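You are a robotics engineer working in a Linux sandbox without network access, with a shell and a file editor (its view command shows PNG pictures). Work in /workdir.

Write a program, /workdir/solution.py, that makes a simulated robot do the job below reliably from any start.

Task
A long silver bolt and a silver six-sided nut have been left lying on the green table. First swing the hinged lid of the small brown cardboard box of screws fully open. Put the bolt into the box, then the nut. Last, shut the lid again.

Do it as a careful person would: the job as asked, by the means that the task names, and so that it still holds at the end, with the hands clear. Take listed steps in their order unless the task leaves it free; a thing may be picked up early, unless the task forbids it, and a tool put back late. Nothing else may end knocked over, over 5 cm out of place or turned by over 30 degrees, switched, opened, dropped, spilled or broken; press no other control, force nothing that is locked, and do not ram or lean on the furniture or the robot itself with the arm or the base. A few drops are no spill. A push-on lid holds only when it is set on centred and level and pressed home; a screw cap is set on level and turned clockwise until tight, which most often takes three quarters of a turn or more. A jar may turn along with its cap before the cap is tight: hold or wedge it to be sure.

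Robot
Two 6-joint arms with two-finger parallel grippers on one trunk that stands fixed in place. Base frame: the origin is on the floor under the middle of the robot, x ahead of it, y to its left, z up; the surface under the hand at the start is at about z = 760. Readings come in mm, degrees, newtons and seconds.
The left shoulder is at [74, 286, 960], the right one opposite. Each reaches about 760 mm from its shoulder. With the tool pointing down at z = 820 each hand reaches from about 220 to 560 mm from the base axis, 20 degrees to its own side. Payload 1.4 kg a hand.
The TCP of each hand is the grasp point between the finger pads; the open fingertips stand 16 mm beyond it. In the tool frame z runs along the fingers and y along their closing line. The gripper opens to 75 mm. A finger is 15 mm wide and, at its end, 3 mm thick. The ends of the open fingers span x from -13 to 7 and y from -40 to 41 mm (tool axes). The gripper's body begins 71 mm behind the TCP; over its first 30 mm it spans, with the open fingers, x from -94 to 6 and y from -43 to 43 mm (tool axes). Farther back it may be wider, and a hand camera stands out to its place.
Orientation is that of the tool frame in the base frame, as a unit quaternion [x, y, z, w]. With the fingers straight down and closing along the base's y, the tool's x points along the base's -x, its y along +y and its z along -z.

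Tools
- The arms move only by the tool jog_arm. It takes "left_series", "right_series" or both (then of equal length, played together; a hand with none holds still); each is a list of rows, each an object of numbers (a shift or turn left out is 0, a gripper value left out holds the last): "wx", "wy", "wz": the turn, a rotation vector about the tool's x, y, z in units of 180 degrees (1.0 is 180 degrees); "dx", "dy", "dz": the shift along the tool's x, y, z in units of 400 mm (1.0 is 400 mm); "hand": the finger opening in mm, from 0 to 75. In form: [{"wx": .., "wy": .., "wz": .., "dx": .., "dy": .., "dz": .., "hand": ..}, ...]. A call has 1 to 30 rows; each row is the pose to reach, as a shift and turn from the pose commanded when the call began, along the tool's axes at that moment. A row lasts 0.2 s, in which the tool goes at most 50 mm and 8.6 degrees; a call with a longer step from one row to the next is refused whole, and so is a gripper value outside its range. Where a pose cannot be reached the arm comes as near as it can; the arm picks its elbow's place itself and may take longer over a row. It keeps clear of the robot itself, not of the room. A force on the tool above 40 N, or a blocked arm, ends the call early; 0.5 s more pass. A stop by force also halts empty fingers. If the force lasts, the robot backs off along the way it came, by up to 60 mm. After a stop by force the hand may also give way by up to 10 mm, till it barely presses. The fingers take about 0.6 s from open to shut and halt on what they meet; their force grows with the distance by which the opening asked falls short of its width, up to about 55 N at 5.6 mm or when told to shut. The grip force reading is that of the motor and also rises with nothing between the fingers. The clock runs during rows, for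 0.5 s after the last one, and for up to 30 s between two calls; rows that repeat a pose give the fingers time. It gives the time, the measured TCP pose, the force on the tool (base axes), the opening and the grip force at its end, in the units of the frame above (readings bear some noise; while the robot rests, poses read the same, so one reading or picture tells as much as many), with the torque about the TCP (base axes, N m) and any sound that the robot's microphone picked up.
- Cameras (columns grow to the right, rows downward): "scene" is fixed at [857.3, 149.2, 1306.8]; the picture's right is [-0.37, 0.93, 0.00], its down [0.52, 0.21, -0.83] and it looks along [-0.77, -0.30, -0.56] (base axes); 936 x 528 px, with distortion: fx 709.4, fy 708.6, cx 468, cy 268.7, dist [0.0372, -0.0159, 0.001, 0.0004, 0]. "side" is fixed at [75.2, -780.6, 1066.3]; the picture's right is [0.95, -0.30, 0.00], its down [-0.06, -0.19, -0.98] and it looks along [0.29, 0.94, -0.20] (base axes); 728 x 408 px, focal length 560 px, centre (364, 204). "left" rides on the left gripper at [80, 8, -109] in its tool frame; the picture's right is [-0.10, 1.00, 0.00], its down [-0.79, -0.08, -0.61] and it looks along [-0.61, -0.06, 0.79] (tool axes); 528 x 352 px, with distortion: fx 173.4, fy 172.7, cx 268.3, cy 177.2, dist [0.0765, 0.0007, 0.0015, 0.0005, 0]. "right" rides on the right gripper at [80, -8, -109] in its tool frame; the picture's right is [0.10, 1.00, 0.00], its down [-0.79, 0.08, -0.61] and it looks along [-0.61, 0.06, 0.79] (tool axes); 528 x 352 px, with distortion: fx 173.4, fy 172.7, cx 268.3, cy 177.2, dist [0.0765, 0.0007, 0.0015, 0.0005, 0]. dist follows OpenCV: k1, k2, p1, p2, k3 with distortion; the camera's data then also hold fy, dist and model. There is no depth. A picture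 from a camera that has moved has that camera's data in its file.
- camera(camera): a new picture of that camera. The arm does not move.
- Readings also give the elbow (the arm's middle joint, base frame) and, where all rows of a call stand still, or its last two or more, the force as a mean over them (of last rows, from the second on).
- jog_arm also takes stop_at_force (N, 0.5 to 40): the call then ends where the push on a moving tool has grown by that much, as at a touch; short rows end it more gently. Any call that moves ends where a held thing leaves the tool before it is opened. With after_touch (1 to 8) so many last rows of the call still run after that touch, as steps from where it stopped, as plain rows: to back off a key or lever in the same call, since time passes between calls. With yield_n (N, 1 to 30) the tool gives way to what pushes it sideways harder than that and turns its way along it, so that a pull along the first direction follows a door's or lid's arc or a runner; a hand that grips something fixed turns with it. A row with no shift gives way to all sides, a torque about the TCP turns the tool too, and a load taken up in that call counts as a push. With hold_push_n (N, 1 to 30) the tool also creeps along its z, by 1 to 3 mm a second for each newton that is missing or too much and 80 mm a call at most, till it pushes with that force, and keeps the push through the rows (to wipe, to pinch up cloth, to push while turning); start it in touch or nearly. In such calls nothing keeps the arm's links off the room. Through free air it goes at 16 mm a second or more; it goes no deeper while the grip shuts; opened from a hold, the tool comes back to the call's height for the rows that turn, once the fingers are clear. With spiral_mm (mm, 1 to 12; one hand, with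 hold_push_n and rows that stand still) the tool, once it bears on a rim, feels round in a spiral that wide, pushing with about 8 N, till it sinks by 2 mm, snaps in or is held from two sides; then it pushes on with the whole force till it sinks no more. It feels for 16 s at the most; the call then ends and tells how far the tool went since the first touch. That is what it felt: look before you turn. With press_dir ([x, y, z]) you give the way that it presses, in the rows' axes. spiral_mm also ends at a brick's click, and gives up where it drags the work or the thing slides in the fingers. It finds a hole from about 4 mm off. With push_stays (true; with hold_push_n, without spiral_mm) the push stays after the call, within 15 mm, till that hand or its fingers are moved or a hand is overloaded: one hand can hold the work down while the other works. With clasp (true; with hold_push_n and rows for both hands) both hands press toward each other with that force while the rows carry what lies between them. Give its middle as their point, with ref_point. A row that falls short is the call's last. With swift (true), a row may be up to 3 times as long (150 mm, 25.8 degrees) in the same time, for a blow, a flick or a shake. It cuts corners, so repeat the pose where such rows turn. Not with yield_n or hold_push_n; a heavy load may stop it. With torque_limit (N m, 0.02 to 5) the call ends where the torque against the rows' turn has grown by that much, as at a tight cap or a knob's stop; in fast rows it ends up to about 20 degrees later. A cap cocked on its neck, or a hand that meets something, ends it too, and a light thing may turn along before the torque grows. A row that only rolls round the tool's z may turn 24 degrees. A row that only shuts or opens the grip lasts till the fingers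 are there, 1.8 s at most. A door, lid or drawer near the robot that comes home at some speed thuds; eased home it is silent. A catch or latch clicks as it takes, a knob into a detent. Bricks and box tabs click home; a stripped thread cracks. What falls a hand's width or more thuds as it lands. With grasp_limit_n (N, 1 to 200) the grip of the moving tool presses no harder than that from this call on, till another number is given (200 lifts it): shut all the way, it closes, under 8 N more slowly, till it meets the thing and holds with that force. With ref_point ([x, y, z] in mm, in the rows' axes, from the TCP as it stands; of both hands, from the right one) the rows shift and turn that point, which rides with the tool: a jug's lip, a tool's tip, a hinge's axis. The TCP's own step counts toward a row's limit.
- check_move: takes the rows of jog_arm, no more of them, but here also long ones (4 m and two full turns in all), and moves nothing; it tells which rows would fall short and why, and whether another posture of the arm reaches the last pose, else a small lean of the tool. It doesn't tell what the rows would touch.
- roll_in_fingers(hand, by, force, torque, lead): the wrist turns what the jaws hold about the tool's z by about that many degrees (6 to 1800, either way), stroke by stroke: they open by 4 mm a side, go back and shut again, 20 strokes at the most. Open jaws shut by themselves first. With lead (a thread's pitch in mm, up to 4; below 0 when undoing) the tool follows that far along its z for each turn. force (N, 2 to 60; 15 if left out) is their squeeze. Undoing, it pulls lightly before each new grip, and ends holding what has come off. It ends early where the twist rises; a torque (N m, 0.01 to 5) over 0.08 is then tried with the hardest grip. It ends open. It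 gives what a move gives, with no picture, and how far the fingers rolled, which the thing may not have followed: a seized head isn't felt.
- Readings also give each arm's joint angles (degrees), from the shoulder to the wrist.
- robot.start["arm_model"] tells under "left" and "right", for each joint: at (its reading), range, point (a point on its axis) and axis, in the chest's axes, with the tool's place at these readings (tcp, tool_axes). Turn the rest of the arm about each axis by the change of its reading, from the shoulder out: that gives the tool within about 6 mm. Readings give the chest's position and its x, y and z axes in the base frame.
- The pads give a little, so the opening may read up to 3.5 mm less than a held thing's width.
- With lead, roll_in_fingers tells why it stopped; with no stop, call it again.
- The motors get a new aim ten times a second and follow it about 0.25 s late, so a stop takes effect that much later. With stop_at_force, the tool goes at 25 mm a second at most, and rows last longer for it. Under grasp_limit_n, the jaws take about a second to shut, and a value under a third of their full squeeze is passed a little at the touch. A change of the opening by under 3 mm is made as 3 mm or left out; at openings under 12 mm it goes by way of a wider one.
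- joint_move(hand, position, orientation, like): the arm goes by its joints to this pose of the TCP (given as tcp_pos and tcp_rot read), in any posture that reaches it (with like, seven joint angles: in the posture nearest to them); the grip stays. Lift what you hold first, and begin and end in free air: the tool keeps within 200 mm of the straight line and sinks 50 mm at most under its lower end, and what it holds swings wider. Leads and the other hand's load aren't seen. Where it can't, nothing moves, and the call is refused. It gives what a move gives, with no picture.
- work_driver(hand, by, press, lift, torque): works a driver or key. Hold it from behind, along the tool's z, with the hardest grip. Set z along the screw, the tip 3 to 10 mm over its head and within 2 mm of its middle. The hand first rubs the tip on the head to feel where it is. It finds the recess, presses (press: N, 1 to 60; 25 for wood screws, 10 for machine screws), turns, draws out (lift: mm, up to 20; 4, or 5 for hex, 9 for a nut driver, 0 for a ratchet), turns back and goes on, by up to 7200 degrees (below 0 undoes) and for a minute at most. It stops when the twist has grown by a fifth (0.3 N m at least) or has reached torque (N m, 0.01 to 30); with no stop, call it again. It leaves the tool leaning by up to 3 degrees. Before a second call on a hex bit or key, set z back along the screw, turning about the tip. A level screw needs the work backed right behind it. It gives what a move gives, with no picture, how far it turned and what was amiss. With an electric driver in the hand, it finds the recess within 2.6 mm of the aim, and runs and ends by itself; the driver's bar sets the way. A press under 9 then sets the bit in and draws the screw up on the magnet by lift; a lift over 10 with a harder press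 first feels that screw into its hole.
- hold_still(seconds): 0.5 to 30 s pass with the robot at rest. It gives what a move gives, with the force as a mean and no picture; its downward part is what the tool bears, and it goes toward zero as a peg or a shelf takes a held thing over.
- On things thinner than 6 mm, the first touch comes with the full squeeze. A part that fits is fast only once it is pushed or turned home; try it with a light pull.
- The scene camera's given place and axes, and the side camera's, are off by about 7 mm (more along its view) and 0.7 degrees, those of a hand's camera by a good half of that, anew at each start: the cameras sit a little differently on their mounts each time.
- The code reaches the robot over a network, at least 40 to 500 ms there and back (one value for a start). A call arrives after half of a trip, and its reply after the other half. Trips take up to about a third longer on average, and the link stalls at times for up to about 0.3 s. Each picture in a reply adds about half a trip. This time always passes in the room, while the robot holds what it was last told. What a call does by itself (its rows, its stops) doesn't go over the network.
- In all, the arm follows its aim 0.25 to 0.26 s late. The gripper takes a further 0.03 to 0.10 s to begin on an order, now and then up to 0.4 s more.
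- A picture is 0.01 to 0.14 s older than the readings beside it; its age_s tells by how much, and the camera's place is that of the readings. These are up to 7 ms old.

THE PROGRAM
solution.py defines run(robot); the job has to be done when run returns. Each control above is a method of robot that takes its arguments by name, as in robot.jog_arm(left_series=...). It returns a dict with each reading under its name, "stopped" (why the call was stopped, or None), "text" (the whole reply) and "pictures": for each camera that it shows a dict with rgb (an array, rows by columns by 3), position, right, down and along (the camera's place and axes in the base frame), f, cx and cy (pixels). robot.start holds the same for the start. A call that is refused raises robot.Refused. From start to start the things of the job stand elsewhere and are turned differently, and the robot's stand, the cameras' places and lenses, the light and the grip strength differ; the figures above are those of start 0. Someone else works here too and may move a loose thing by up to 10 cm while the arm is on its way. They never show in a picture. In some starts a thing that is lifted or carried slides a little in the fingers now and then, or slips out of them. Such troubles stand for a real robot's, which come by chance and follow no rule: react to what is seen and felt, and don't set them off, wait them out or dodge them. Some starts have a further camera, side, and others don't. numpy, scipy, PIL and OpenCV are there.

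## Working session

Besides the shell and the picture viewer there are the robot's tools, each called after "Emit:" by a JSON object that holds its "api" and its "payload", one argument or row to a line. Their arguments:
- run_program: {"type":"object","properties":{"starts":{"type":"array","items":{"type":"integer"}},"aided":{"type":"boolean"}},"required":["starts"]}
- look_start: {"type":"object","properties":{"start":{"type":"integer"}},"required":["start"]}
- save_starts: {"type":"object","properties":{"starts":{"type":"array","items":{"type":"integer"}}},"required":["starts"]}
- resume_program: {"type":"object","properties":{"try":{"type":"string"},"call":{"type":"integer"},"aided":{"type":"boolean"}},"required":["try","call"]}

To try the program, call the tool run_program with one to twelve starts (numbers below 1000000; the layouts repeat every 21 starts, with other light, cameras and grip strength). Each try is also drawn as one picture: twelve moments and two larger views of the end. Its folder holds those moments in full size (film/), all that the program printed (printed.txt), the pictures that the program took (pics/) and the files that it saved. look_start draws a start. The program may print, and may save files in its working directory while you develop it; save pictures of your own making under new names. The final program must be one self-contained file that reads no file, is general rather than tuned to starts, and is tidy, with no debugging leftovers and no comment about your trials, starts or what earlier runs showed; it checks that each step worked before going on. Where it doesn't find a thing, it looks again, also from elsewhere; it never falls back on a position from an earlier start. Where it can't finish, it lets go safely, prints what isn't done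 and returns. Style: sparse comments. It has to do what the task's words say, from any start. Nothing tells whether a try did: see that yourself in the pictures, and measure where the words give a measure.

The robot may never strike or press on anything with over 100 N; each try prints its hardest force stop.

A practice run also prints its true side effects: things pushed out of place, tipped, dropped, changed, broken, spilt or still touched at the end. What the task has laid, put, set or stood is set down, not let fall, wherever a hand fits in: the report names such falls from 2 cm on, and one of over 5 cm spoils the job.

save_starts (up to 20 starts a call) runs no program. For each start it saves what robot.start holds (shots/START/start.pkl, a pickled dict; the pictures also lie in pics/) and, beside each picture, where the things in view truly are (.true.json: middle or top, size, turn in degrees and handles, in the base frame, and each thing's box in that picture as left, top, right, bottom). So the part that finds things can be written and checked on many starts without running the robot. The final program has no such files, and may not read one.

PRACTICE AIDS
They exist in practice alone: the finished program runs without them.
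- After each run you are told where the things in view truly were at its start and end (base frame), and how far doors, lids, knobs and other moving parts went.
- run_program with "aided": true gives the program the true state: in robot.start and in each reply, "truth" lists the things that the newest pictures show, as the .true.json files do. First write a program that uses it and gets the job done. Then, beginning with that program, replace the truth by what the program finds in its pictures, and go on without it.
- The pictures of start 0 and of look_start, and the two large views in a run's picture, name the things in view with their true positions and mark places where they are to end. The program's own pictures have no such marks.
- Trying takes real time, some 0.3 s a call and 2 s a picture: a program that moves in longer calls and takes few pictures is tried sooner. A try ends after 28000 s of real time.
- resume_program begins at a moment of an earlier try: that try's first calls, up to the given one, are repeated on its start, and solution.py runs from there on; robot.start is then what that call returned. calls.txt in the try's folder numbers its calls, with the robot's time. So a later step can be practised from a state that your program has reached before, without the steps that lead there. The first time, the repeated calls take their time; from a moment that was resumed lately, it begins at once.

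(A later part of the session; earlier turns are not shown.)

```bash
cd /workdir/dev; ls; wc -l p*.py; cat build.sh; cat p1_geom.py p2_arm.py
```

```text
a0.png
a1.png
a2.png
bak
base.py
build.sh
col.py
common.py
dbg.py
e1.py
e2.py
e3.py
e4.py
fits.pkl
fk.py
g1.py
g2.py
g3.py
g4.py
g5.py
k0.py
lay.py
lib0.py
m0.png
m1.png
p1_geom.py
p2_arm.py
p3_view.py
p4_parts.py
p5_plan.py
p6_job.py
pics.py
rows.pkl
show.sh
t1.py
t2.py
t3.py
t4.py
t5.py
t6.py
t7.py
t8.py
t9.py
tr.sh
u1.py
u10.py
u11.py
u2.py
u3.py
u4.py
u5.py
u6.py
u7.py
u8.py
u9.py
v0.py
x1.py
x2.py
x3.py
  250 p1_geom.py
  118 p2_arm.py
  279 p3_view.py
  130 p4_parts.py
  278 p5_plan.py
  383 p6_job.py
    8 pics.py
 1446 total
#!/bin/bash
cd /workdir/dev
if [ "$1" = final ]; then cat p1_geom.py p2_arm.py p3_view.py p4_parts.py p5_plan.py p6_job.py > ../solution.py
else cat p1_geom.py p2_arm.py p3_view.py p4_parts.py p5_plan.py p6_job.py dbg.py > ../solution.py; fi
python -m py_compile ../solution.py
"""Open the box of screws, put the bolt and then the nut into it, and shut it.

Lengths are in mm, angles in degrees. The box's frame has its origin under the middle of
the box, x from the tab toward the hinge and y along the hinge.
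"""
from collections import namedtuple
from itertools import product

import cv2
import numpy as np
from scipy.ndimage import binary_opening, distance_transform_edt, map_coordinates
from scipy.spatial.transform import Rotation

TABLE = 760.0
UP = np.array([0.0, 0.0, 1.0])
SIDES = {"left": 1, "right": -1}

BOX = np.array([36.0, 56.0, 50.0])  # half depth, half length, height
HINGE = np.array([BOX[0], 0.0, BOX[2]])
TAB_REACH, TAB_HALF, CARD = 44.0, 12.0, 1.2
LID_OPEN = 115.0
LID_ANGLES = (0, 12, 25, 40, 55, 70, 85, 100, 115)

# length and top as it lies; width: between the fingers; opening: for the approach
Part = namedtuple("Part", "name length top width opening")
BOLT = Part("bolt", 58.0, 10.0, 10.0, 28.0)
NUT = Part("nut", 18.0, 8.0, 16.0, 34.0)
Sighting = namedtuple("Sighting", "part centre yaw whole weight")

OUT_OF_REACH = "out of reach"
WIDE = 75.0
TIP = np.array([1.5, 0.0, 16.0])
# A finger's outline as its hand camera sees it; y counts outward from the pad.
FINGER_OUTLINE = np.array([[9.0, 15.6, -36.8], [9.0, 6.4, -14.3], [8.4, 1.2, 16.9],
                           [3.1, 0.0, 16.0], [-6.0, 0.0, 15.4], [-37.9, 1.2, -21.5]])
# Slices through a finger: z, front x, thickness. Its back is at x = 7.
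FINGER_SLICES = [(16, -4, 2), (6, -13, 3), (-4, -22, 5), (-14, -32, 7), (-24, -41, 11),
                 (-34, -52, 16), (-44, -72, 21), (-52, -96, 26), (-64, -96, 28)]
# Blocks of the hand above the fingers: lowest and highest corner.
HAND_BLOCKS = [((-94, -46, -88), (8, 46, -62)), ((-90, -30, -115), (-10, 30, -88)),
               ((-76, -32, -200), (-12, 32, -115))]


class Stuck(Exception):
    """A step could not be done."""


def rot(axis, angle):
    return Rotation.from_euler(axis, angle, degrees=True).as_matrix()


def turn(vector):
    return Rotation.from_rotvec(vector, degrees=True).as_matrix()


def turn_of(matrix):
    return Rotation.from_matrix(matrix).as_rotvec(degrees=True)


def aim(yaw, pitch=0.0, roll=0.0):
    """Fingers down and the camera behind them, facing yaw; pitch swings the tips forward."""
    return rot("z", yaw) @ rot("y", -pitch) @ rot("x", roll) @ np.diag([-1.0, 1.0, -1.0])


def norm(v):
    return np.linalg.norm(v, axis=-1)


def ramp(x, zero, one):
    return np.clip((x - zero) / (one - zero), 0, 1)


def wrap(angle, period=360.0):
    return (angle + period / 2) % period - period / 2


def sample(image, u):
    if image.ndim == 3:
        return np.stack([sample(image[..., c], u) for c in range(3)], -1)
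    return map_coordinates(image, [u[..., 1], u[..., 0]], order=1, mode="nearest")


def on_lid(radius, angle, along=0.0):
    return HINGE + rot("y", angle) @ [-radius, along, 0.0]


def box_quads(angle):
    """Four walls, the floor, the lid and its tab."""
    a, b, h = BOX
    foot = np.array([[-a, -b], [a, -b], [a, b], [-a, b]])
    tab = np.array([[-TAB_REACH, -TAB_HALF], [-a, -TAB_HALF], [-a, TAB_HALF], [-TAB_REACH, TAB_HALF]])
    quads = [[[*p, 0], [*q, 0], [*q, h], [*p, h]] for p, q in zip(foot, np.roll(foot, -1, 0))]
    quads.append(np.c_[foot, np.zeros(4)])
    quads += [(np.c_[flap, np.full(4, h + CARD)] - HINGE) @ rot("y", angle).T + HINGE for flap in (foot, tab)]
    return np.array(quads, float)


def box_edges(angle):
    """Points along the box's edges, and the edges' directions there."""
    quads = box_quads(angle)
    lid, tab = quads[5:]
    ends = [(wall[0], wall[k]) for wall in quads[:4] for k in (1, 3)]
    outline = [*lid, tab[2], tab[3], tab[0], tab[1], lid[0]]
    ends += zip(outline, outline[1:])
    if angle > 6:
        ends += [(quads[i, 3], quads[i, 2]) for i in (0, 2, 3)]
    points, directions = [], []
    for a, b in ends:
        length = norm(b - a)
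        steps = np.linspace(2.5, length - 2.5, max(2, int(length / 3.5)))
        points += [a + s * (b - a) / length for s in steps]
        directions += [(b - a) / length] * len(steps)
    return np.array(points), np.array(directions)


def first_hit(quads, eye, points):
    """The share of the way from eye to each point at which a quad is met."""
    corner = quads[:, 0]
    e1, e2 = quads[:, 1] - corner, quads[:, 3] - corner
    normal, ray = np.cross(e1, e2), points - eye
    t = ((corner - eye) * normal).sum(1) / (ray @ normal.T + 1e-9)
    hit = eye + t[..., None] * ray[:, None] - corner
    a, b = ((hit * e).sum(-1) / (e * e).sum(1) for e in (e1, e2))
    return np.where((t > 0) & (abs(a - 0.5) <= 0.5) & (abs(b - 0.5) <= 0.5), t, np.inf).min(1)


def block_corners(low, high):
    return np.array([[x, y, z] for x in (low[0], high[0]) for y in (low[1], high[1]) for z in (low[2], high[2])], float)


class Chain:
    """Kinematics of one arm, for one posture or a stack of them."""

    def __init__(self, model, chest, chest_axes):
        self.used = [i for i, axis in enumerate(model["axis"]) if np.any(axis)]
        axes = Rotation.from_matrix(np.transpose(chest_axes)).as_matrix()
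        self.axis = np.array(model["axis"])[self.used] @ axes.T
        self.axis /= norm(self.axis)[:, None]
        self.point = np.array(model["point"])[self.used] @ axes.T + chest
        self.home = np.array(model["at"])[self.used]
        self.limits = np.array(model["range"])[self.used].T
        self.tcp = axes @ model["tcp"] + chest
        self.tool = axes @ Rotation.from_matrix(np.transpose(model["tool_axes"])).as_matrix()
        self.skew = np.array([np.cross(np.eye(3), a) for a in self.axis])

    def joints(self, q):
        angle = np.radians(q - self.home)[..., None, None]
        turns = np.eye(3) + np.sin(angle) * self.skew + (1 - np.cos(angle)) * (self.skew @ self.skew)
        R = np.broadcast_to(np.eye(3), q.shape[:-1] + (3, 3))
        shift, axes, points = 0.0, [], []
        for j in range(6):
            axes.append(R @ self.axis[j])
            points.append(R @ self.point[j] + shift)
            R = R @ turns[..., j, :, :]
            shift = points[-1] - R @ self.point[j]
        return R @ self.tcp + shift, R @ self.tool, axes, points

    def forward(self, q):
        return self.joints(q)[:2]

    def inverse(self, p, R, seed):
        """Joint angles for a pose, and how far they stay from their limits (below 0: out of reach)."""
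        q = np.array(np.broadcast_to(seed, np.shape(p)[:-1] + (6,)), float)
        for _ in range(16):
            at, axes_at, axes, points = self.joints(q)
            axes, points = np.stack(axes, -2), np.stack(points, -2)
            Jt = np.concatenate([np.radians(np.cross(axes, at[..., None, :] - points)), axes], -1)
            twist = turn_of((R @ axes_at.swapaxes(-1, -2)).reshape(-1, 3, 3)).reshape(at.shape)
            error = np.concatenate([p - at, twist], -1)
            if norm(error).max() < 0.02:
                break
            step = np.linalg.solve(Jt @ Jt.swapaxes(-1, -2) + 0.002 * np.eye(6), Jt @ error[..., None])[..., 0]
            q += step / np.maximum(1, abs(step).max(-1, keepdims=True) / 30)
        margin = np.minimum(q - self.limits[0], self.limits[1] - q).min(-1)
        return q, np.where(norm(error) < 0.5, margin, -99.0)

    def divide(self, start, waypoints, step, swing=4.5):
        """Postures through the waypoints, such that the tool goes and turns no more than this from one to the next."""
        rows = []
        for q in waypoints:
            p, R = self.forward(np.linspace(start, q, 5))
            length = norm(np.diff(p, axis=0)).max() * 4
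            angle = norm(turn_of(R[1:] @ R[:-1].swapaxes(1, 2))).max() * 4
            rows += list(np.linspace(start, q, int(max(length / step, angle / swing)) + 2)[1:])
            start = q
        return np.array(rows)


class Belief:
    """Kalman filter over the errors of joints and cameras, and over the box's place and lid."""

    def __init__(self):
        self.x, self.P, self.index = np.zeros(0), np.zeros((0, 0)), {}

    def add(self, name, sigma):
        n = len(self.x)
        self.index[name] = np.arange(n, n + len(sigma))
        self.x, self.P = np.pad(self.x, (0, len(sigma))), np.pad(self.P, (0, len(sigma)))
        self.loosen(name, sigma)

    def get(self, name, x=None):
        return (self.x if x is None else x)[self.index[name]]

    def loosen(self, name, sigma, keep=1.0):
        i = self.index[name]
        self.x[i] *= keep
        self.P[i] *= keep
        self.P[:, i] *= keep
        self.P[i, i] += np.square(sigma)

    def reset(self, name, value, sigma):
        self.loosen(name, sigma, keep=0.0)
        self.x[self.index[name]] = value

    def fit(self, names, match, reaches, start=None):
        """Match a model to a picture, searching less far each round.

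        match(x, reach) gives a function for the misses in pixels, and their weights.
        Returns the new state and covariance, without adopting them.
        """
        i = np.concatenate([self.index[name] for name in names])
        prior = np.linalg.inv(self.P[np.ix_(i, i)])
        x = (self.x if start is None else start).copy()
        nudges = 0.01 * np.eye(len(x))[i]
        for reach in reaches:
            miss, weight = match(x, reach)
            for _ in range(3):
                r = miss(x)
                J = np.array([miss(x + nudge) - r for nudge in nudges]) / 0.01
                w = weight / (1 + (4 * r / reach) ** 2) ** 2
                information = prior + (J * w) @ J.T
                x[i] -= np.linalg.solve(information, J @ (w * r) + prior @ (x - self.x)[i])
        gain = self.P[:, i] @ prior
        shrink = self.P[np.ix_(i, i)] - np.linalg.inv(information)
        P = self.P - gain @ shrink @ gain.T
        return self.x + gain @ (x - self.x)[i], (P + P.T) / 2

    def surprise(self, x):
        return float((x - self.x) @ np.linalg.solve(self.P, x - self.x))

    def box(self, x=None):
        u, v, yaw = self.get("box", x)
        return np.array([u, v, TABLE]), rot("z", yaw)

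    def from_box(self, points):
        origin, R = self.box()
        return origin + np.asarray(points, float) @ R.T

    def lid(self, x=None):
        return float(self.get("lid", x)[0])


class Arm:
    """One arm. Its poses are true poses, as far as the belief knows them; q are joint readings."""

    DRAG = np.array([0.12, 0.72, 0.42, 0.38, 0.3, 0.4])  # how far friction holds each joint back
    PLAY = np.array([0.2, 0.3, 0.35, 0.6, 0.5, 0.7])

    def __init__(self, robot, side, belief):
        self.robot, self.side, self.sign, self.belief = robot, side, SIDES[side], belief
        start = robot.start
        self.chain = Chain(start["arm_model"][side], np.array(start["chest position"]), start["chest axes"])
        picture = start["pictures"][side]
        tool = Rotation.from_quat(start[side + "_tcp_rot"]).as_matrix()
        self.eye = np.array([80.0, 7.5 * self.sign, -109.0])
        self.eye_axes = View.axes_of(picture) @ tool
        belief.add(side + " joints", [1.5, 1.5, 1.5, 2.2, 2.0, 2.2])
        belief.add(side + " play", self.PLAY)
        belief.add(side + " camera", [3.5, 3.5, 3.5, 0.45, 0.45, 0.45])
        self.calibrated = 0.0
        self.read(start)
        self.command, self.heading, self.grip = self.q.copy(), np.zeros(6), self.opening

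    def read(self, reply):
        self.q = np.array(reply[self.side + "_joint angles"])[self.chain.used]
        self.opening = reply[self.side + "_grip_width"]

    def offset(self, x=None):
        return self.belief.get(self.side + " joints", x) + self.belief.get(self.side + " play", x)

    def pose(self, q=None, x=None):
        return self.chain.forward((self.q if q is None else np.asarray(q)) + self.offset(x))

    def point(self, in_tool=TIP):
        p, R = self.pose()
        return p + R @ in_tool

    def mount(self, x=None):
        error = self.belief.get(self.side + " camera", x)
        return self.eye + error[:3], self.eye_axes @ turn(error[3:]).T

    def solve(self, point, R, in_tool=TIP, seed=None):
        """Readings that bring a point of the tool to a place, and their margin to the limits."""
        p = point - R @ in_tool
        if seed is None:
            toward = p - self.chain.point[0]
            azimuth = np.degrees(np.arctan2(toward[..., 1], toward[..., 0]))
            facing = np.degrees(np.arctan2(-R[..., 1, 0], -R[..., 0, 0]))
            seed = np.zeros(p.shape[:-1] + (6,)) + [0, 35, 90, 55, 90, 0]
            seed[..., 0] = azimuth * np.sign(self.chain.axis[0, 2])
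            seed[..., 5] = wrap(facing - azimuth) * self.sign
        q, _ = self.chain.inverse(p, R, seed)
        reached = norm(self.chain.forward(q)[0] - p) < 1
        q = q - self.offset()
        margin = np.minimum(q - self.chain.limits[0], self.chain.limits[1] - q).min(-1)
        return q, np.where(reached, margin, -99.0)

    def line(self, point, R, in_tool=TIP, start=None):
        """Readings along a straight way, or None where it is out of reach."""
        start = self.q if start is None else start
        p0, R0 = self.pose(start)
        p0, twist = p0 + R0 @ in_tool, turn_of(R @ R0.T)
        n = int(max(norm(point - p0) / 15, norm(twist) / 8)) + 1
        share = np.arange(1, n + 1)[:, None] / n
        q, margin = self.solve(p0 + share * (point - p0), turn(share * twist) @ R0, in_tool, start)
        return q if margin.min() > 0 else None

    def follow(self, waypoints, step=25.0, grip=None, **options):
        """Go through the waypoints, leading each joint by its drag. Returns what stopped it, or None."""
        self.grip = self.grip if grip is None else float(grip)
        rows = self.chain.divide(self.q, waypoints, step)
        for first in range(0, len(rows), 27):
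            lead, last, commands = self.command - self.q, self.q.copy(), []
            for q in rows[first:first + 27]:
                moving = abs(q - last) > 0.12
                heading = np.where(moving, np.sign(q - last), self.heading)
                lead = np.where(heading != self.heading, heading * self.DRAG, lead)
                last, self.heading = np.where(moving, q, last), heading
                commands.append(last + lead)
            stopped = self.send(commands, **options)
            if stopped:
                return stopped
        return None

    def send(self, commands, **options):
        commands = self.chain.divide(self.command, commands, 47.0, 8.0)[:30]
        p0, R0 = self.chain.forward(self.command)
        p, R = self.chain.forward(commands)
        values = np.c_[(p - p0) @ R0 / 400, turn_of(R0.T @ R) / 180]
        rows = [dict(zip(("dx", "dy", "dz", "wx", "wy", "wz"), v.tolist()), hand=self.grip) for v in values]
        before = self.q
        reply = self.robot.jog_arm(**{self.side + "_series": rows}, **options)
        self.read(reply)
        self.command = commands[-1]
        stopped = reply["stopped"] or (OUT_OF_REACH if OUT_OF_REACH in reply["text"] else None)
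        if stopped or abs(self.command - self.q).max() > 3.5:
            self.command, self.heading = self.q.copy(), np.zeros(6)
        keep = np.exp(-(norm(self.q - before) + 0.5) / 60)
        self.belief.loosen(self.side + " play", self.PLAY * np.sqrt(1 - keep ** 2), keep)
        return stopped

    def trim(self):
        """After a way through free air the command leads by the drag alone; any more is an error in the reckoning."""
        excess = self.command - self.q - self.heading * self.DRAG
        self.command = self.command - np.where(abs(excess) > 0.8, excess, 0)

        self.grip = float(np.clip(opening, 0, WIDE))
        return self.send([self.command] * 3)

    def go(self, point, R, in_tool=TIP, step=25.0, within=None, **options):
        """Straight move, corrected until the point is within the given distance. Returns what stopped it."""
        for _ in range(4):
            way = self.line(point, R, in_tool)
            stopped = OUT_OF_REACH if way is None else self.follow(way, step, **options)
            if stopped or within is None or norm(self.point(in_tool) - point) < within:
                return stopped
        return None
```

```bash
cd /workdir/dev; cat p6_job.py
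```

```text
class Job:
    def __init__(self, robot):
        self.robot, self.belief = robot, Belief()
        self.belief.add("box", [30, 30, 10])
        self.belief.add("lid", [2])
        self.arms = {side: Arm(robot, side, self.belief) for side in SIDES}
        self.room = Room(self.belief)
        self.cameras = sorted(robot.start["pictures"], key=lambda name: name in SIDES)
        self.known = False
        self.sightings = []
        self.empty = []  # places where a closer look found no part
        self.holder = None
        self.inside = {}  # the parts in the box, and their places along it
        self.todo = ["open the lid", "put in the bolt", "put in the nut", "shut the lid"]
        self.doubts = []

    # Seeing

    def view(self, name, picture=None):
        arm = self.arms.get(name)
        view = View(name, picture or self.robot.camera(camera=name)["pictures"][name], self.belief, arm)
        if arm and arm is not self.holder and arm.calibrated < 2:
            arm.calibrated += fit_fingers(view)
        return view

    def look(self, *names, lid_moved=False):
        """Bring box and lid up to date, with the other cameras too if need be. Returns the views, or None."""
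        views = [self.view(name) for name in names]
        angles = LID_ANGLES if lid_moved else [self.belief.lid()]
        if self.known and track_box(views, angles):
            return views
        views += [self.view(name) for name in self.cameras if name not in names]
        yaws = self.belief.get("box")[2] + np.arange(-30, 31, 15) if self.known else range(-180, 180, 15)
        if not (self.known and track_box(views, LID_ANGLES) or find_box(views, yaws, angles)
                or not lid_moved and find_box(views, yaws, LID_ANGLES)):
            return None
        self.known = True
        return views

    def take_stock(self, views):
        """Note where there is room, and where the parts that are still out lie."""
        for view in views:
            self.room.carve(view)
            self.sightings += find_parts(view)
        for part in (BOLT, NUT):
            mine = [s for s in self.sightings
                    if s.part is part and (s.whole or all(norm(s.centre - place) > 20 for place in self.empty))]
            if mine and part not in self.inside:
                self.room.parts[part] = likeliest(mine)

    def on_table(self, part):
        """Where the part lies, if it was seen well."""
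        sighting = self.room.parts.get(part)
        return sighting if sighting and sighting.weight >= 0.5 else None

    def survey(self):
        """Step back and look at everything."""
        self.park_both()
        views = self.look(*self.cameras, lid_moved=self.known)
        for arm in self.lookouts() if views is None else ():
            views = self.look(arm.side, lid_moved=True)
            if views:
                self.park(arm)
                break
        if views is None:
            raise Stuck("the box is not in sight")
        self.sightings = [s._replace(weight=0.35) for s in self.room.parts.values()]
        self.take_stock(views)

    def lookouts(self):
        """Take the hands to other viewpoints, one after the other."""
        for arm in self.arms.values():
            for x, y, yaw in ((400, 270, 10), (360, 60, -10), (470, 130, -80)):
                q, margin = arm.solve(np.array([x, y * arm.sign, TABLE + 170]), aim(yaw * arm.sign, 15))
                if margin > 2 and (not self.known or self.room.risk(arm, q, WIDE, lid=self.belief.lid()) < 0.3):
                    self.travel(arm, q, WIDE)
                    yield arm
            self.park(arm)

    def persist(self, find):
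        """Look from other places too, until find() gives something."""
        result = find()
        for arm in self.lookouts() if result is None else ():
            self.take_stock([self.view(arm.side)])
            result = find()
            if result is not None:
                break
        return result

    def peer(self, part):
        """Look into the box. Returns whether the part was seen there."""
        move = plan_peering(self.room, self.arms.values(), self.belief.lid())
        views = move and self.begin(move, NUT.opening) and self.look(move.arm.side)
        found = find_in_box(views[0]) if views else {}
        if part in found:
            self.inside[part] = found[part]
        return part in found

    # Moving

    def travel(self, arm, goal, grip, load=None, skip=None):
        """Returns whether the arm got there."""
        way = [goal]
        if self.known:
            opening = max(grip, arm.opening)
            way = plan_travel(self.room, arm, goal, opening, lid=self.belief.lid(), load=load, skip=skip, margin=18.0)
        stopped = arm.follow(way, 35.0 if load is None else 20.0, grip)
        if not stopped:
            arm.trim()
        return not stopped and norm(arm.pose()[0] - arm.pose(goal)[0]) < 20

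    def park(self, arm):
        q, _ = arm.solve(np.array([320.0, 315.0 * arm.sign, TABLE + 190]), aim(-10 * arm.sign, 30))
        for _ in range(2):
            if abs(arm.q - q).max() > 6:
                self.travel(arm, q, WIDE)

    def park_both(self):
        for arm in self.arms.values():
            self.park(arm)

    def begin(self, move, grip, **conditions):
        """Bring the move's arm to its first point, with the other arm out of the way."""
        for arm in self.arms.values():
            if arm is not move.arm:
                self.park(arm)
        return self.travel(move.arm, move.arm.solve(move.way[0], move.R, move.in_tool)[0], grip, **conditions)

    def sweep(self, move, points, step=10.0):
        arm = move.arm
        q, margin = arm.solve(np.array(points), np.array([move.R] * len(points)), move.in_tool, arm.q)
        return margin.min() > 0 and not arm.follow(q, step)

    def box_stayed(self, arm):
        """Look again. Returns how far the box has shifted, or None if that calls for a new plan."""
        before, lid = self.belief.get("box"), self.belief.lid()
        seen = self.look(arm.side, "scene")
        change = self.belief.get("box") - before
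        if seen and norm(change[:2]) < 10 and abs(change[2]) < 5 and abs(self.belief.lid() - lid) < 8:
            return np.append(change[:2], 0)
        return None

    # The lid

    def open_lid(self):
        for _ in range(6):
            if self.belief.lid() > LID_OPEN - 4:
                return
            self.lift_lid()
            self.survey()
        raise Stuck("the lid does not open")

    def lift_lid(self):
        belief = self.belief
        move = self.persist(lambda: plan_opening(self.room, self.arms.values(), belief.lid()))
        if move is None:
            raise Stuck("the lid's tab is out of reach")
        arm, start = move.arm, 0 if belief.lid() < 23 else belief.lid() - 15
        if not self.begin(move, WIDE):
            return
        shift = np.zeros(3)
        for point, within in zip(move.way[1:3], (1.5, None)):
            change = self.box_stayed(arm)
            if change is None:
                return
            shift += change
            arm.go(point + shift, move.R, move.in_tool, step=7.0, within=within)
        for end in (50, 104):
            if end > start:
                if not (self.sweep(move, belief.from_box(opening_arc(start, end)))
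                        and self.look(arm.side, "scene", lid_moved=True) and belief.lid() > end - 20):
                    return
                start = end
        for _ in range(3):
            rest = LID_OPEN - 1 - belief.lid()
            if rest < 1.5:
                break
            push = belief.from_box(on_lid(66, LID_OPEN - 1)) - belief.from_box(on_lid(66, belief.lid()))
            arm.go(arm.point(move.in_tool) + push, move.R, move.in_tool, step=4.0)
            belief.reset("lid", belief.lid() + rest / 2, 5.0)
            self.look(arm.side, "scene")
        self.sweep(move, [belief.from_box(on_lid(72, 80))])

    def shut_lid(self):
        for _ in range(6):
            if self.belief.lid() < 2.5:
                return
            self.lower_lid()
            self.survey()
        raise Stuck("the lid does not shut")

    def lower_lid(self):
        move = self.persist(lambda: plan_shutting(self.room, self.arms.values(), self.belief.lid()))
        if move is None:
            raise Stuck("the lid is out of reach")
        arm = move.arm
        shift = self.box_stayed(arm) if self.begin(move, WIDE) else None
        if shift is None:
            return
        way = move.way + shift
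        arm.go(way[0], move.R, move.in_tool, step=8.0, within=3.0)
        if self.sweep(move, way[1:-1], 7.0) and self.sweep(move, [way[-1] - 3 * UP], 1.0):
            self.belief.reset("lid", 0.0, 5.0)
        self.sweep(move, [way[-1] + 40 * UP], 15.0)

    # The parts

    def drop_for(self, arm, part, pitch):
        lid = self.belief.lid() if self.belief.lid() > 100 else LID_OPEN
        nut = self.room.parts.get(NUT)
        other = 34 if nut and nut.centre[1] > self.belief.get("box")[1] else -34
        return plan_drop(self.room, arm, part, pitch, lid, self.inside.get(BOLT, other))

    def grasp_for_box(self, part):
        return plan_grasp(self.room, self.arms.values(), self.room.parts[part], max(self.belief.lid(), LID_OPEN),
                          lambda arm, pitch: self.drop_for(arm, part, pitch))

    def grasp_for_shift(self, part):
        return plan_grasp(self.room, self.arms.values(), self.room.parts[part], self.belief.lid(),
                          lambda arm, pitch: plan_shift(self.room, arm, part, pitch))

    def locate(self, part):
        return self.persist(lambda: self.on_table(part)) or self.room.parts.get(part)

    def hover(self, part, plan):
        """Bring a hand over a part. Returns the move that will take it, or None."""
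        for _ in range(4):
            move = plan(part)
            if move is None:
                return None
            views = self.begin(move, part.opening) and self.look(move.arm.side, "scene")
            if not views:
                break
            self.room.carve(views[0])
            before = self.room.parts.pop(part)
            sighting = find_near(views[0], before)
            if sighting is None:
                self.empty.append(before.centre)
                break
            self.room.parts[part] = sighting
            twist = twist_between(before, sighting)
            if norm(sighting.centre - before.centre) < 6 and abs(twist) < 8:
                R = rot("z", twist) @ move.R
                margin = move.arm.solve(np.array(move.way), R, move.in_tool, move.arm.q)[1]
                return move._replace(R=R) if margin.min() > 2 else move
        self.room.failed[part].append(move.R)
        return None

    def pick(self, part, plan):
        """Take a part off the table. Returns the move that did it, or None."""
        move = self.hover(part, plan)
        if move is None:
            return None
        arm, R, pad, target = move.arm, move.R, move.in_tool, self.room.parts[part]
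        for height in (24, 6):
            stopped = arm.go(grasp_spot(target, R, move.pitch) + way_up(R) * height, R, pad, step=10.0, within=1.8)
            sighting = find_near(self.view(arm.side), target) or target
            if stopped or norm(sighting.centre - target.centre) > 12:
                self.room.failed[part] += [R] * bool(stopped)
                arm.go(move.way[0], R, pad)
                return None
            target = sighting if sighting.whole else target
        spot = grasp_spot(target, R, move.pitch)
        arm.go(spot - 5 * UP, R, pad, step=5.0)
        arm.set_grip(0)
        self.holder = arm
        del self.room.parts[part]
        arm.go(spot + way_up(R) * 30, R, pad, step=8.0)
        if self.holds(part):
            return move
        self.room.failed[part].append(R)
        self.let_go()
        return None

    def holds(self, part):
        return self.holder is not None and 5 < self.holder.opening < part.width + 5

    def let_go(self):
        """Open the hand that is shut, with what it may hold lowered first."""
        arm, self.holder = self.holder, None
        if arm is None:
            return
        tip, R = arm.point(), arm.pose()[1]
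        if arm.opening > 3:
            arm.go(np.array([*tip[:2], TABLE + 1]), R, step=6.0, stop_at_force=15)
        arm.set_grip(arm.opening + 10)
        arm.go(tip + UP * max(TABLE + 60 - tip[2], 0), R)

    def set_down(self, part, move, shift=0.0):
        """Lower the part along the move's way, let it go if it got there, and rise. Returns whether it did."""
        arm, way = move.arm, np.array(move.way) + shift
        for k, point in enumerate(way):
            if arm.go(point, move.R, move.in_tool, step=8.0, within=None if k else 2.5) or not self.holds(part):
                break
        down = self.holds(part) and norm(arm.point(move.in_tool) - way[-1]) < 15
        if down:
            arm.set_grip(arm.opening + 8)
            self.holder = None
        arm.go(way[0], move.R, move.in_tool, step=10.0)
        return down

    def put_aside(self, part, grasp):
        """Lay the held part where it can be taken with the lid open."""
        move = self.holds(part) and plan_shift(self.room, grasp.arm, part, grasp.pitch)
        if move and self.begin(move, 0, load=load_balls(part, grasp.pitch)):
            self.set_down(part, move)
        self.let_go()

    def carry_to_box(self, part, grasp):
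        """Returns where along the box the part was set down, or None."""
        for _ in range(4):
            move = self.holds(part) and self.drop_for(grasp.arm, part, grasp.pitch)
            if not move:
                break
            arrived = self.begin(move, 0, load=load_balls(part, grasp.pitch))
            shift = self.box_stayed(grasp.arm)
            if arrived and shift is not None and self.holds(part) and self.set_down(part, move, shift):
                origin, R = self.belief.box()
                return (move.way[-1] + shift - origin) @ R[:, 1]
        self.put_aside(part, grasp)
        return None

    def clear_the_way(self):
        """Move the parts that the open lid would put out of reach."""
        for part in (BOLT, NUT):
            for _ in range(3):
                if part in self.inside or not self.locate(part) or self.grasp_for_box(part):
                    break
                grasp = self.persist(lambda: self.grasp_for_shift(part)) and self.pick(part, self.grasp_for_shift)
                if grasp:
                    self.put_aside(part, grasp)
                self.survey()

    def put_in(self, part):
        lifted = False
        for _ in range(8):
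            self.open_lid()
            if lifted and not self.on_table(part) and self.peer(part):
                return
            if not self.locate(part):
                if not lifted:
                    raise Stuck(f"the {part.name} is not in sight")
                self.doubts.append(f"The {part.name} slipped from the fingers and was not seen again.")
                return
            if not self.grasp_for_box(part):
                if not self.grasp_for_shift(part):
                    self.shut_lid()
                self.clear_the_way()
                continue
            grasp = self.pick(part, self.grasp_for_box)
            lifted = lifted or grasp is not None
            place = self.carry_to_box(part, grasp) if grasp else None
            seen = place is not None and self.peer(part)
            self.survey()
            if seen or place is not None and not self.on_table(part):
                self.inside.setdefault(part, place)
                self.room.parts.pop(part, None)
                return
        raise Stuck(f"the {part.name} could not be brought into the box")

    def work(self):
        views = [self.view(name, picture) for name, picture in self.robot.start["pictures"].items()]
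        self.known = find_box(sorted(views, key=lambda view: view.name != "scene"), range(-180, 180, 15), [0])
        if self.known:
            self.take_stock(views)
        self.survey()
        self.clear_the_way()
        for step in (self.open_lid, lambda: self.put_in(BOLT), lambda: self.put_in(NUT), self.shut_lid):
            step()
            self.todo.pop(0)


def run(robot):
    job = Job(robot)
    try:
        job.work()
        print(*job.doubts or ["Done: the bolt and the nut are in the box, and its lid is shut."])
    except (Stuck, robot.Refused) as trouble:
        print(f"Not done: {', '.join(job.todo)} ({trouble}).", *job.doubts)
        job.let_go()
        job.park_both()
```

```bash
cd /workdir/dev; cat p3_view.py p4_parts.py
```

```text
class View:
    """A picture, its colour classes and its camera's pose."""

    def __init__(self, name, picture, belief, arm=None):
        self.name, self.belief, self.arm = name, belief, arm
        self.rgb = picture["rgb"].astype(np.float32)
        self.given = np.array(picture["position"], float), self.axes_of(picture)
        self.focal = np.array([picture["f"], picture.get("fy", picture["f"])])
        self.centre = np.array([picture["cx"], picture["cy"]])
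        self.dist = np.array(picture.get("dist", np.zeros(5)), float)
        self.smooth = cv2.GaussianBlur(self.rgb, (0, 0), 0.8)
        r, g, b = np.moveaxis(self.smooth + 4, 2, 0)
        self.brown = ramp(1 - b / g, 0.09, 0.15) * ramp(b / g, 0.42, 0.52) * ramp(r / g, 0.9, 0.99) * ramp(r / g, 1.55, 1.42)
        self.green = ramp(g / np.maximum(r, b), 1.04, 1.12)
        self.hidden = np.zeros(g.shape, np.float32)
        self.unknowns = [name + " camera"]
        if arm:
            self.q, self.opening = arm.q, arm.opening
            self.unknowns += [name + " joints", name + " play"]
            self.mask_hand()
        elif self.unknowns[0] not in belief.index:
            belief.add(self.unknowns[0], [7, 7, 7, 0.6, 0.6, 0.6])

    @staticmethod
    def axes_of(picture):
        return Rotation.from_matrix([picture["right"], picture["down"], picture["along"]]).as_matrix()

    def pose(self, x=None):
        if self.arm:
            (p, R), (eye, axes) = self.arm.pose(self.q, x), self.arm.mount(x)
            return p + R @ eye, axes @ R.T
        error = self.belief.get(self.name + " camera", x)
        return self.given[0] + error[:3], self.given[1] @ turn(error[3:]).T

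    def pose_to_box(self, x=None):
        (eye, axes), (origin, R) = self.pose(x), self.belief.box(x)
        return (eye - origin) @ R, axes @ R

    def pixels(self, points, pose):
        local = (points - pose[0]) @ pose[1].T
        depth = np.maximum(local[..., 2], 0.2 * norm(local) + 1e-6)
        x, y = local[..., 0] / depth, local[..., 1] / depth
        k1, k2, p1, p2, _ = self.dist
        r2 = x * x + y * y
        radial = 1 + np.minimum(r2, 4) * (k1 + k2 * np.minimum(r2, 4))
        bent = [x * radial + 2 * p1 * x * y + p2 * (r2 + 2 * x * x), y * radial + p1 * (r2 + 2 * y * y) + 2 * p2 * x * y]
        return np.stack(bent, -1) * self.focal + self.centre

    def ground(self, u, height):
        """Where the rays through pixels meet the plane at this height over the table."""
        flat = cv2.undistortPoints(((u - self.centre) / self.focal).reshape(-1, 1, 2), np.eye(3), self.dist)
        eye, axes = self.pose()
        rays = np.c_[flat[:, 0], np.ones(len(flat))] @ axes
        return eye + rays * (TABLE + height - eye[2]) / np.minimum(rays[:, 2:], -1e-3)

    def visible(self, u):
        inside = (u > 3).all(-1) & (u < np.array(self.green.shape[::-1]) - 4).all(-1)
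        return inside & (sample(self.hidden, u) < 0.5)

    def fill(self, shapes, pose):
        mask = np.zeros(self.green.shape, np.uint8)
        for shape in shapes:
            corners = np.rint(np.clip(self.pixels(shape, pose), -2000, 2000) * 16).astype(np.int32)
            cv2.fillConvexPoly(mask, cv2.convexHull(corners), 1, shift=4)
        return mask

    def mask_hand(self, spare=4):
        shapes = [block_corners(*block) for block in HAND_BLOCKS]
        for side in (1, -1):
            rings = [[[x, side * (self.opening / 2 + y), z] for x in (front, 8) for y in (0, thick)]
                     for z, front, thick in FINGER_SLICES]
            shapes += [np.array(a + b) for a, b in zip(rings, rings[1:])]
        mask = self.fill(shapes, self.arm.mount())
        self.hidden = cv2.dilate(mask, np.ones((2 * spare + 1,) * 2, np.uint8)).astype(np.float32)

    def box_mask(self, x=None, angle=None):
        quads = box_quads(self.belief.lid(x) if angle is None else angle)
        return self.fill(np.concatenate([quads, (quads + np.roll(quads, 1, 1)) / 2], 1), self.pose_to_box(x))

    def normals(self, points, directions, pose):
        u = self.pixels(points, pose)
        along = self.pixels(points + 0.05 * directions, pose) - u
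        return u, along[:, ::-1] * [-1, 1] / (norm(along)[:, None] + 1e-9)


def find_edges(u, normal, reach, contrast):
    """Search along each normal for the strongest edge; gives its pixel and its strength.

    contrast(inner, before, after, outer) gives the size of the step and how far it is of the right kind.
    """
    steps = np.arange(-reach, reach + 0.1, 0.5)
    line = u[:, None] + steps[:, None] * normal[:, None]
    size, kind = contrast(*(line + d * normal[:, None] for d in (-2.5, -0.7, 0.7, 2.5)))
    score = size * kind * np.exp(-0.3 * (steps / reach) ** 2)
    rows, window = np.arange(len(u)), np.arange(-2, 3)
    best = np.clip(score.argmax(1), 2, len(steps) - 3)
    near = size[rows[:, None], best[:, None] + window] ** 3 + 1e-9
    offset = steps[best] + 0.5 * (near @ window) / near.sum(1)
    return u + offset[:, None] * normal, score[rows, best]


def fit_fingers(view):
    """Learn how the hand camera sits on its mount, from the fingers' outlines."""
    arm, belief = view.arm, view.belief
    points, directions = [], []
    for side in (1, -1):
        outline = FINGER_OUTLINE * [1, side, 1] + [0, side * view.opening / 2, 0]
        for a, b, n in zip(outline, outline[1:], (9, 12, 2, 2, 12)):
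            points += [a + (i + 0.5) / n * (b - a) for i in range(n)]
            directions += [side * (b - a) / norm(b - a)] * n
    points, directions = np.array(points), np.array(directions)
    dark = ramp(view.smooth[..., 1], 140, 110)
    finger = (1 - view.green) * (1 - view.brown) * dark
    chroma = view.smooth @ np.float32([-0.5, 1, -0.5])

    def contrast(inner, before, after, outer):
        size = np.maximum(sample(chroma, after) - sample(chroma, before), 0)
        return size, sample(finger, inner) * sample(view.green * dark, outer)

    def match(x, reach):
        u, normal = view.normals(points, directions, arm.mount(x))
        found, score = find_edges(u, normal, reach, contrast)
        return lambda x: ((view.pixels(points, arm.mount(x)) - found) * normal).sum(1), ramp(score, 1, 3)

    name = arm.side + " camera"
    i = belief.index[name][:3]
    shifts = np.mgrid[-12:13:1.5, -12:13:1.5, -12:13:1.5].reshape(3, -1).T
    normal = view.normals(points, directions, arm.mount())[1]
    u = view.pixels(points - shifts[:, None], arm.mount())
    score = (sample(finger, u - 1.5 * normal) - sample(finger, u + 1.5 * normal)).sum(1)
    score -= 0.3 * (shifts @ np.linalg.inv(belief.P[np.ix_(i, i)]) * shifts).sum(1)
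    start = belief.x.copy()
    start[i] += shifts[score.argmax()]
    x, P = belief.fit([name], match, (3, 2, 2), start)
    miss, weight = match(x, 2)
    good = (weight * (abs(miss(x)) < 0.8)).mean()
    if good > 0.2:
        belief.x, belief.P = x, P
        view.mask_hand()
    return good


def match_box(view, x, reach):
    belief = view.belief
    angle, pose = belief.lid(x), view.pose_to_box(x)
    quads, eye = box_quads(angle), pose[0]
    points, directions = box_edges(angle)
    shown = first_hit(quads, eye, points) > 1 - 2.5 / norm(points - eye)
    points, directions = points[shown], directions[shown]
    u, normal = view.normals(points, directions, pose)
    across = np.cross(directions, points - eye)
    across *= (2 * np.sign(((view.pixels(points + across / 500, pose) - u) * normal).sum(1)) / norm(across))[:, None]
    ahead, behind = (np.isfinite(first_hit(quads, eye, points + d)) for d in (across, -across))
    normal[ahead & ~behind] *= -1
    outline = ahead != behind
    lid = points[:, 2] > BOX[2] + 0.1

    def contrast(inner, before, after, outer):
        size = norm(np.sqrt(sample(view.rgb, after)) - np.sqrt(sample(view.rgb, before)))
        beyond = sample(view.brown, outer)
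        return size, sample(view.brown, inner) * np.where(outline[:, None], 1 - beyond, beyond)

    found, score = find_edges(u, normal, reach, contrast)
    shown = view.visible(found)

    def miss(x):
        swung = (points - HINGE) @ rot("y", belief.lid(x) - angle).T + HINGE
        moved = np.where(lid[:, None], swung, points)
        return ((view.pixels(moved, view.pose_to_box(x)) - found) * normal).sum(1)

    return miss, ramp(score, 0.4, 1.2) * shown * np.where(outline, 1, 0.5), outline & shown


def cover(view, mask, reach):
    """The shift in pixels at which a mask covers the most cardboard, and how much that is."""
    left, top, w, h = cv2.boundingRect(mask)
    if w == 0:
        return np.zeros(2), 0.0
    gain = np.pad((1.4 * view.brown - 0.4 - 0.6 * view.green) * (1 - view.hidden), reach)
    sums = cv2.matchTemplate(gain[top:top + h + 2 * reach, left:left + w + 2 * reach],
                             mask[top:top + h, left:left + w].astype(np.float32), cv2.TM_CCORR)
    _, best, _, where = cv2.minMaxLoc(sums)
    return np.array(where, float) - reach, best


def pixel_reach(view, names, point):
    """How far from its expected pixel a point of the box may show."""
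    belief = view.belief
    i = np.concatenate([belief.index[name] for name in names])
    at = view.pixels(point, view.pose_to_box())
    J = np.array([view.pixels(point, view.pose_to_box(belief.x + 0.01 * e)) - at for e in np.eye(len(belief.x))[i]]) / 0.01
    return int(np.clip(4 + 3 * np.sqrt(np.diag(J.T @ belief.P[np.ix_(i, i)] @ J).max()), 6, 60))


def fit_box(view):
    """Refine the belief on the box's edges. Returns the share of its outline found."""
    belief = view.belief
    names = view.unknowns + ["box", "lid"]
    middle = np.array([0, 0, BOX[2] / 2])
    shift, _ = cover(view, view.box_mask(), pixel_reach(view, names, middle))
    at = view.pixels(middle, view.pose_to_box()) + shift

    def match_middle(x, reach):
        return lambda x: view.pixels(middle, view.pose_to_box(x)) - at, np.full(2, 0.2)

    def match_outline(x, reach):
        miss, weight, outline = match_box(view, x, reach)
        return miss, weight * outline * 4 / reach

    start, _ = belief.fit(names, match_middle, [1e3])
    best = 0.7, None
    for coarse in ((), (40, 30, 20, 14)) if view.arm else ((),):
        if coarse:
            start, _ = belief.fit(names, match_outline, coarse, start)
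        x, P = belief.fit(names, lambda x, reach: match_box(view, x, reach)[:2], (9, 7, 5, 3, 2, 2), start)
        miss, weight, outline = match_box(view, x, 2)
        good = ((abs(miss(x)) < (1.5 if view.arm else 1.0)) & (weight > 0.3))[outline].sum() / max(outline.sum(), 50)
        if good > best[0] and belief.surprise(x) < 60:
            best = good, (x, P)
        if best[0] > 0.9:
            break
    if best[1] is None:
        return 0.0
    belief.x, belief.P = best[1]
    return best[0]


def search_box(view, yaws, angles):
    """Look for the box among all cardboard-coloured patches of a picture."""
    belief = view.belief
    saved = belief.x.copy(), belief.P.copy()
    patches = cv2.morphologyEx((view.brown * (1 - view.hidden) > 0.5).astype(np.uint8), cv2.MORPH_OPEN, np.ones((3, 3), np.uint8))
    _, _, stats, centres = cv2.connectedComponentsWithStats(patches)
    options = []
    for area, spot in zip(stats[1:, cv2.CC_STAT_AREA], view.ground(centres, 35)[1:]):
        size = area * (norm(spot - view.pose()[0]) / view.focal[0]) ** 2
        if size < 2000 or not (180 < spot[0] < 720 and abs(spot[1]) < 520):
            continue
        for yaw, angle in product(yaws, angles):
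            belief.reset("box", [*spot[:2], yaw], [30, 30, 10])
            mask = view.box_mask(angle=angle)
            covered = cover(view, mask, 25)[1]
            options.append((covered / max(mask.sum(), area) - abs(yaw) / 1e4, spot, yaw, angle))
    for _, spot, yaw, angle in sorted(options, key=lambda o: -o[0])[:4]:
        belief.reset("box", [*spot[:2], yaw], [30, 30, 10])
        belief.reset("lid", angle, 8.0 if len(angles) > 1 else 2.0)
        if fit_box(view):
            return True
    belief.x, belief.P = saved
    return False


def track_box(views, angles):
    """Bring box and lid up to date, trying the given lid angles. Returns whether the box was seen."""
    belief = views[0].belief
    belief.loosen("box", [1.0, 1.0, 0.5])
    saved = belief.x.copy(), belief.P.copy()
    areas = [max(view.box_mask().sum(), 1) for view in views]
    best = -np.inf, saved
    for angle in angles:
        belief.x, belief.P = saved[0].copy(), saved[1].copy()
        belief.reset("lid", angle, 6.0 if len(angles) > 1 else 2.0)
        if max([fit_box(view) for view in views]) > 0.8:
            covered = sum(cover(view, view.box_mask(), 1)[1] / area for view, area in zip(views, areas))
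            if covered > best[0]:
                best = covered, (belief.x, belief.P)
    belief.x, belief.P = best[1]
    return best[1] is not saved


def find_box(views, yaws, angles):
    for view in views:
        if search_box(view, yaws, angles):
            for other in views:
                fit_box(other)
            return True
    return False


def find_parts(view, crowded=False):
    """Bolts and nuts on the table. crowded: cut away larger things that they may seem to touch."""
    r, g, b = np.moveaxis(view.smooth + 1, 2, 0)
    pale = (r + b) / 2 - 0.72 * g
    box, rim = view.box_mask(), np.ones((3, 3), np.uint8)
    if not crowded:
        return silver_patches(view, pale > 6, cv2.dilate(box, rim) > 0)
    found, disc = [], cv2.getStructuringElement(cv2.MORPH_ELLIPSE, (27, 27))
    for level in (6, 15, 30):
        large = cv2.morphologyEx((pale > level).astype(np.uint8), cv2.MORPH_OPEN, disc)
        found += silver_patches(view, pale > level, cv2.dilate(box | large, rim) > 0)
    return found


def silver_patches(view, pale, covered):
    """Silver patches of a part's size, with green table around them where that isn't covered."""
    r, g, b = np.moveaxis(view.smooth + 1, 2, 0)
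    grey = (r + b) / 2
    seen = ~covered & (view.hidden < 0.5)
    seen[:3] = seen[-3:] = seen[:, :3] = seen[:, -3:] = False
    _, labels, stats, _ = cv2.connectedComponentsWithStats((pale & seen).astype(np.uint8))
    found = []
    for label, (left, top, w, h, area) in enumerate(stats[1:], 1):
        if not 15 < area < 6000:
            continue
        near = np.s_[max(top - 7, 0):top + h + 7, max(left - 7, 0):left + w + 7]
        gap = distance_transform_edt(labels[near] != label)
        ring = (gap > 2) & (gap < 6)
        table = ring & seen[near]
        if table.sum() < 0.3 * ring.sum() or (table | ring & covered[near]).sum() < 0.6 * ring.sum():
            continue
        red, green, blue = view.smooth[near][(gap == 0) & (g[near] >= np.percentile(g[near][gap == 0], 60))].mean(0)
        if (view.green[near][table].mean() < 0.75 or green > 0.56 * (red + blue) or not 0.75 < blue / red < 1.25
                or green < 1.5 * np.median(g[near][table])):
            continue
        dim, bright = np.median(grey[near][table]), (red + blue) / 2
        weight = ramp((grey[near] - dim) / (bright - dim), 0.2, 0.7) * ramp(g[near] / grey[near], 1.3, 1.15)
        weight *= (gap < 1.5) & seen[near]
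        rows, columns = np.nonzero(weight)
        if len(rows) < 10:
            continue
        pixels = np.c_[columns + near[1].start, rows + near[0].start]
        cut = ((weight > 0.3) & (distance_transform_edt(seen[near]) < 1.5)).sum() if not seen[near].all() else 0
        found += measure_patch(view, pixels, weight[rows, columns], cut < 3)
    return found


def measure_patch(view, pixels, weight, whole):
    found = []
    for part in (BOLT, NUT):
        points, beside, below = (view.ground(pixels + step, part.top)[:, :2] for step in ([0, 0], [1, 0], [0, 1]))
        (ax, ay), (bx, by) = (beside - points).T, (below - points).T
        areas = abs(ax * by - ay * bx)
        mass = weight * areas
        centre = mass @ points / mass.sum()
        if not (230 < centre[0] < 640 and abs(centre[1]) < 450):
            continue
        spread, axes = np.linalg.eigh(np.cov(points.T, aweights=mass))
        width, length = np.sqrt(12 * np.maximum(spread, 0))
        slack = 1.5 * np.sqrt(areas.mean())
        if part is BOLT and (46 if whole else 25) < length < 76 + 3 * slack and 5 < width < 14 + 3 * slack:
            axis = axes[:, 1]
            along = ((points - centre) @ axis)[weight > 0.3]
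            centre += axis * (along.min() + along.max()) / 2
            yaw = np.degrees(np.arctan2(axis[1], axis[0]))
        elif part is NUT and 12 < length < 22 + 3 * slack and 6 < width:
            z = (points - centre) @ [1, 1j]
            yaw = np.angle(mass @ z ** 6, deg=True) / 6
        else:
            continue
        found.append(Sighting(part, np.append(centre, TABLE), yaw, whole, min(1.0, 2.0 / slack) * (1.0 if whole else 0.3)))
    return found


def likeliest(sightings):
    """The best sighting of the place that most pictures agree on, with the weight of them all."""
    def support(s):
        return sum(t.weight for t in sightings if norm(t.centre - s.centre) < 30)

    best = max(sightings, key=lambda s: s.weight + support(s))
    return best._replace(weight=support(best))


def twist_between(before, after):
    return wrap(after.yaw - before.yaw, 180 if before.part is BOLT else 60)


def find_near(view, before):
    """The sighting that best matches an earlier one, if the part hasn't gone far."""
    def gap(s):
        return norm(s.centre - before.centre)

    near = [s for s in find_parts(view) if s.part is before.part and gap(s) < (140 if s.whole else 40)]
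    if not near:
        near = [s for s in find_parts(view, crowded=True)
                if s.part is before.part and gap(s) < 18 and (s.part is NUT or abs(twist_between(before, s)) < 20)]
    return min(near, default=None, key=lambda s: gap(s) + 30 * (not s.whole))


def find_in_box(view):
    """Where along the box the parts in it lie. The screws are too thin to fill their shapes."""
    x, y = np.mgrid[-46:47, -66:67].astype(np.float32)
    u = view.pixels(np.stack([x, y, np.full_like(x, 13)], -1), view.pose_to_box())
    floor = (abs(x) < BOX[0] - 1) & (abs(y) < BOX[1] - 1) & view.visible(u)
    if floor.sum() < 4000:
        return {}
    red, _, blue = np.moveaxis(cv2.GaussianBlur(sample(view.rgb, u), (0, 0), 0.8) + 4, 2, 0)
    card, metal = np.percentile((blue / red)[floor], [30, 97])
    silver = (ramp((blue / red - card) / (metal - card + 0.001), 0.3, 0.6) * floor).astype(np.float32)

    def match(solid, empty):
        return cv2.filter2D(silver, -1, solid / solid.sum() - 0.3 * empty / empty.sum())

    found, z = {}, np.mgrid[-30:31, -30:31].T @ [1j, 1]
    headings = np.exp(1j * np.radians(np.arange(0, 180, 5)))
    frames = [(abs((z / heading).real), abs((z / heading).imag)) for heading in headings]
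    score = np.array([match((s < 24) & (t < 3.5), (s < 20) & (abs(t - 8) < 1.5)) for s, t in frames])
    view.score = [score.max()]
    if score.max() > 0.74:
        k, i, j = np.unravel_index(score.argmax(), score.shape)
        found[BOLT] = float(y[i, j])
        offset = (x - x[i, j] + 1j * (y - y[i, j])) / headings[k]
        silver[(abs(offset.real) < 33) & (abs(offset.imag) < 7)] = 0
    score = match(abs(abs(z) - 6) < 1.3, abs(z) < 2.5)
    view.score += [score.max()]
    if score.max() > 0.75:
        found[NUT] = float(y.flat[score.argmax()])
    return found
```

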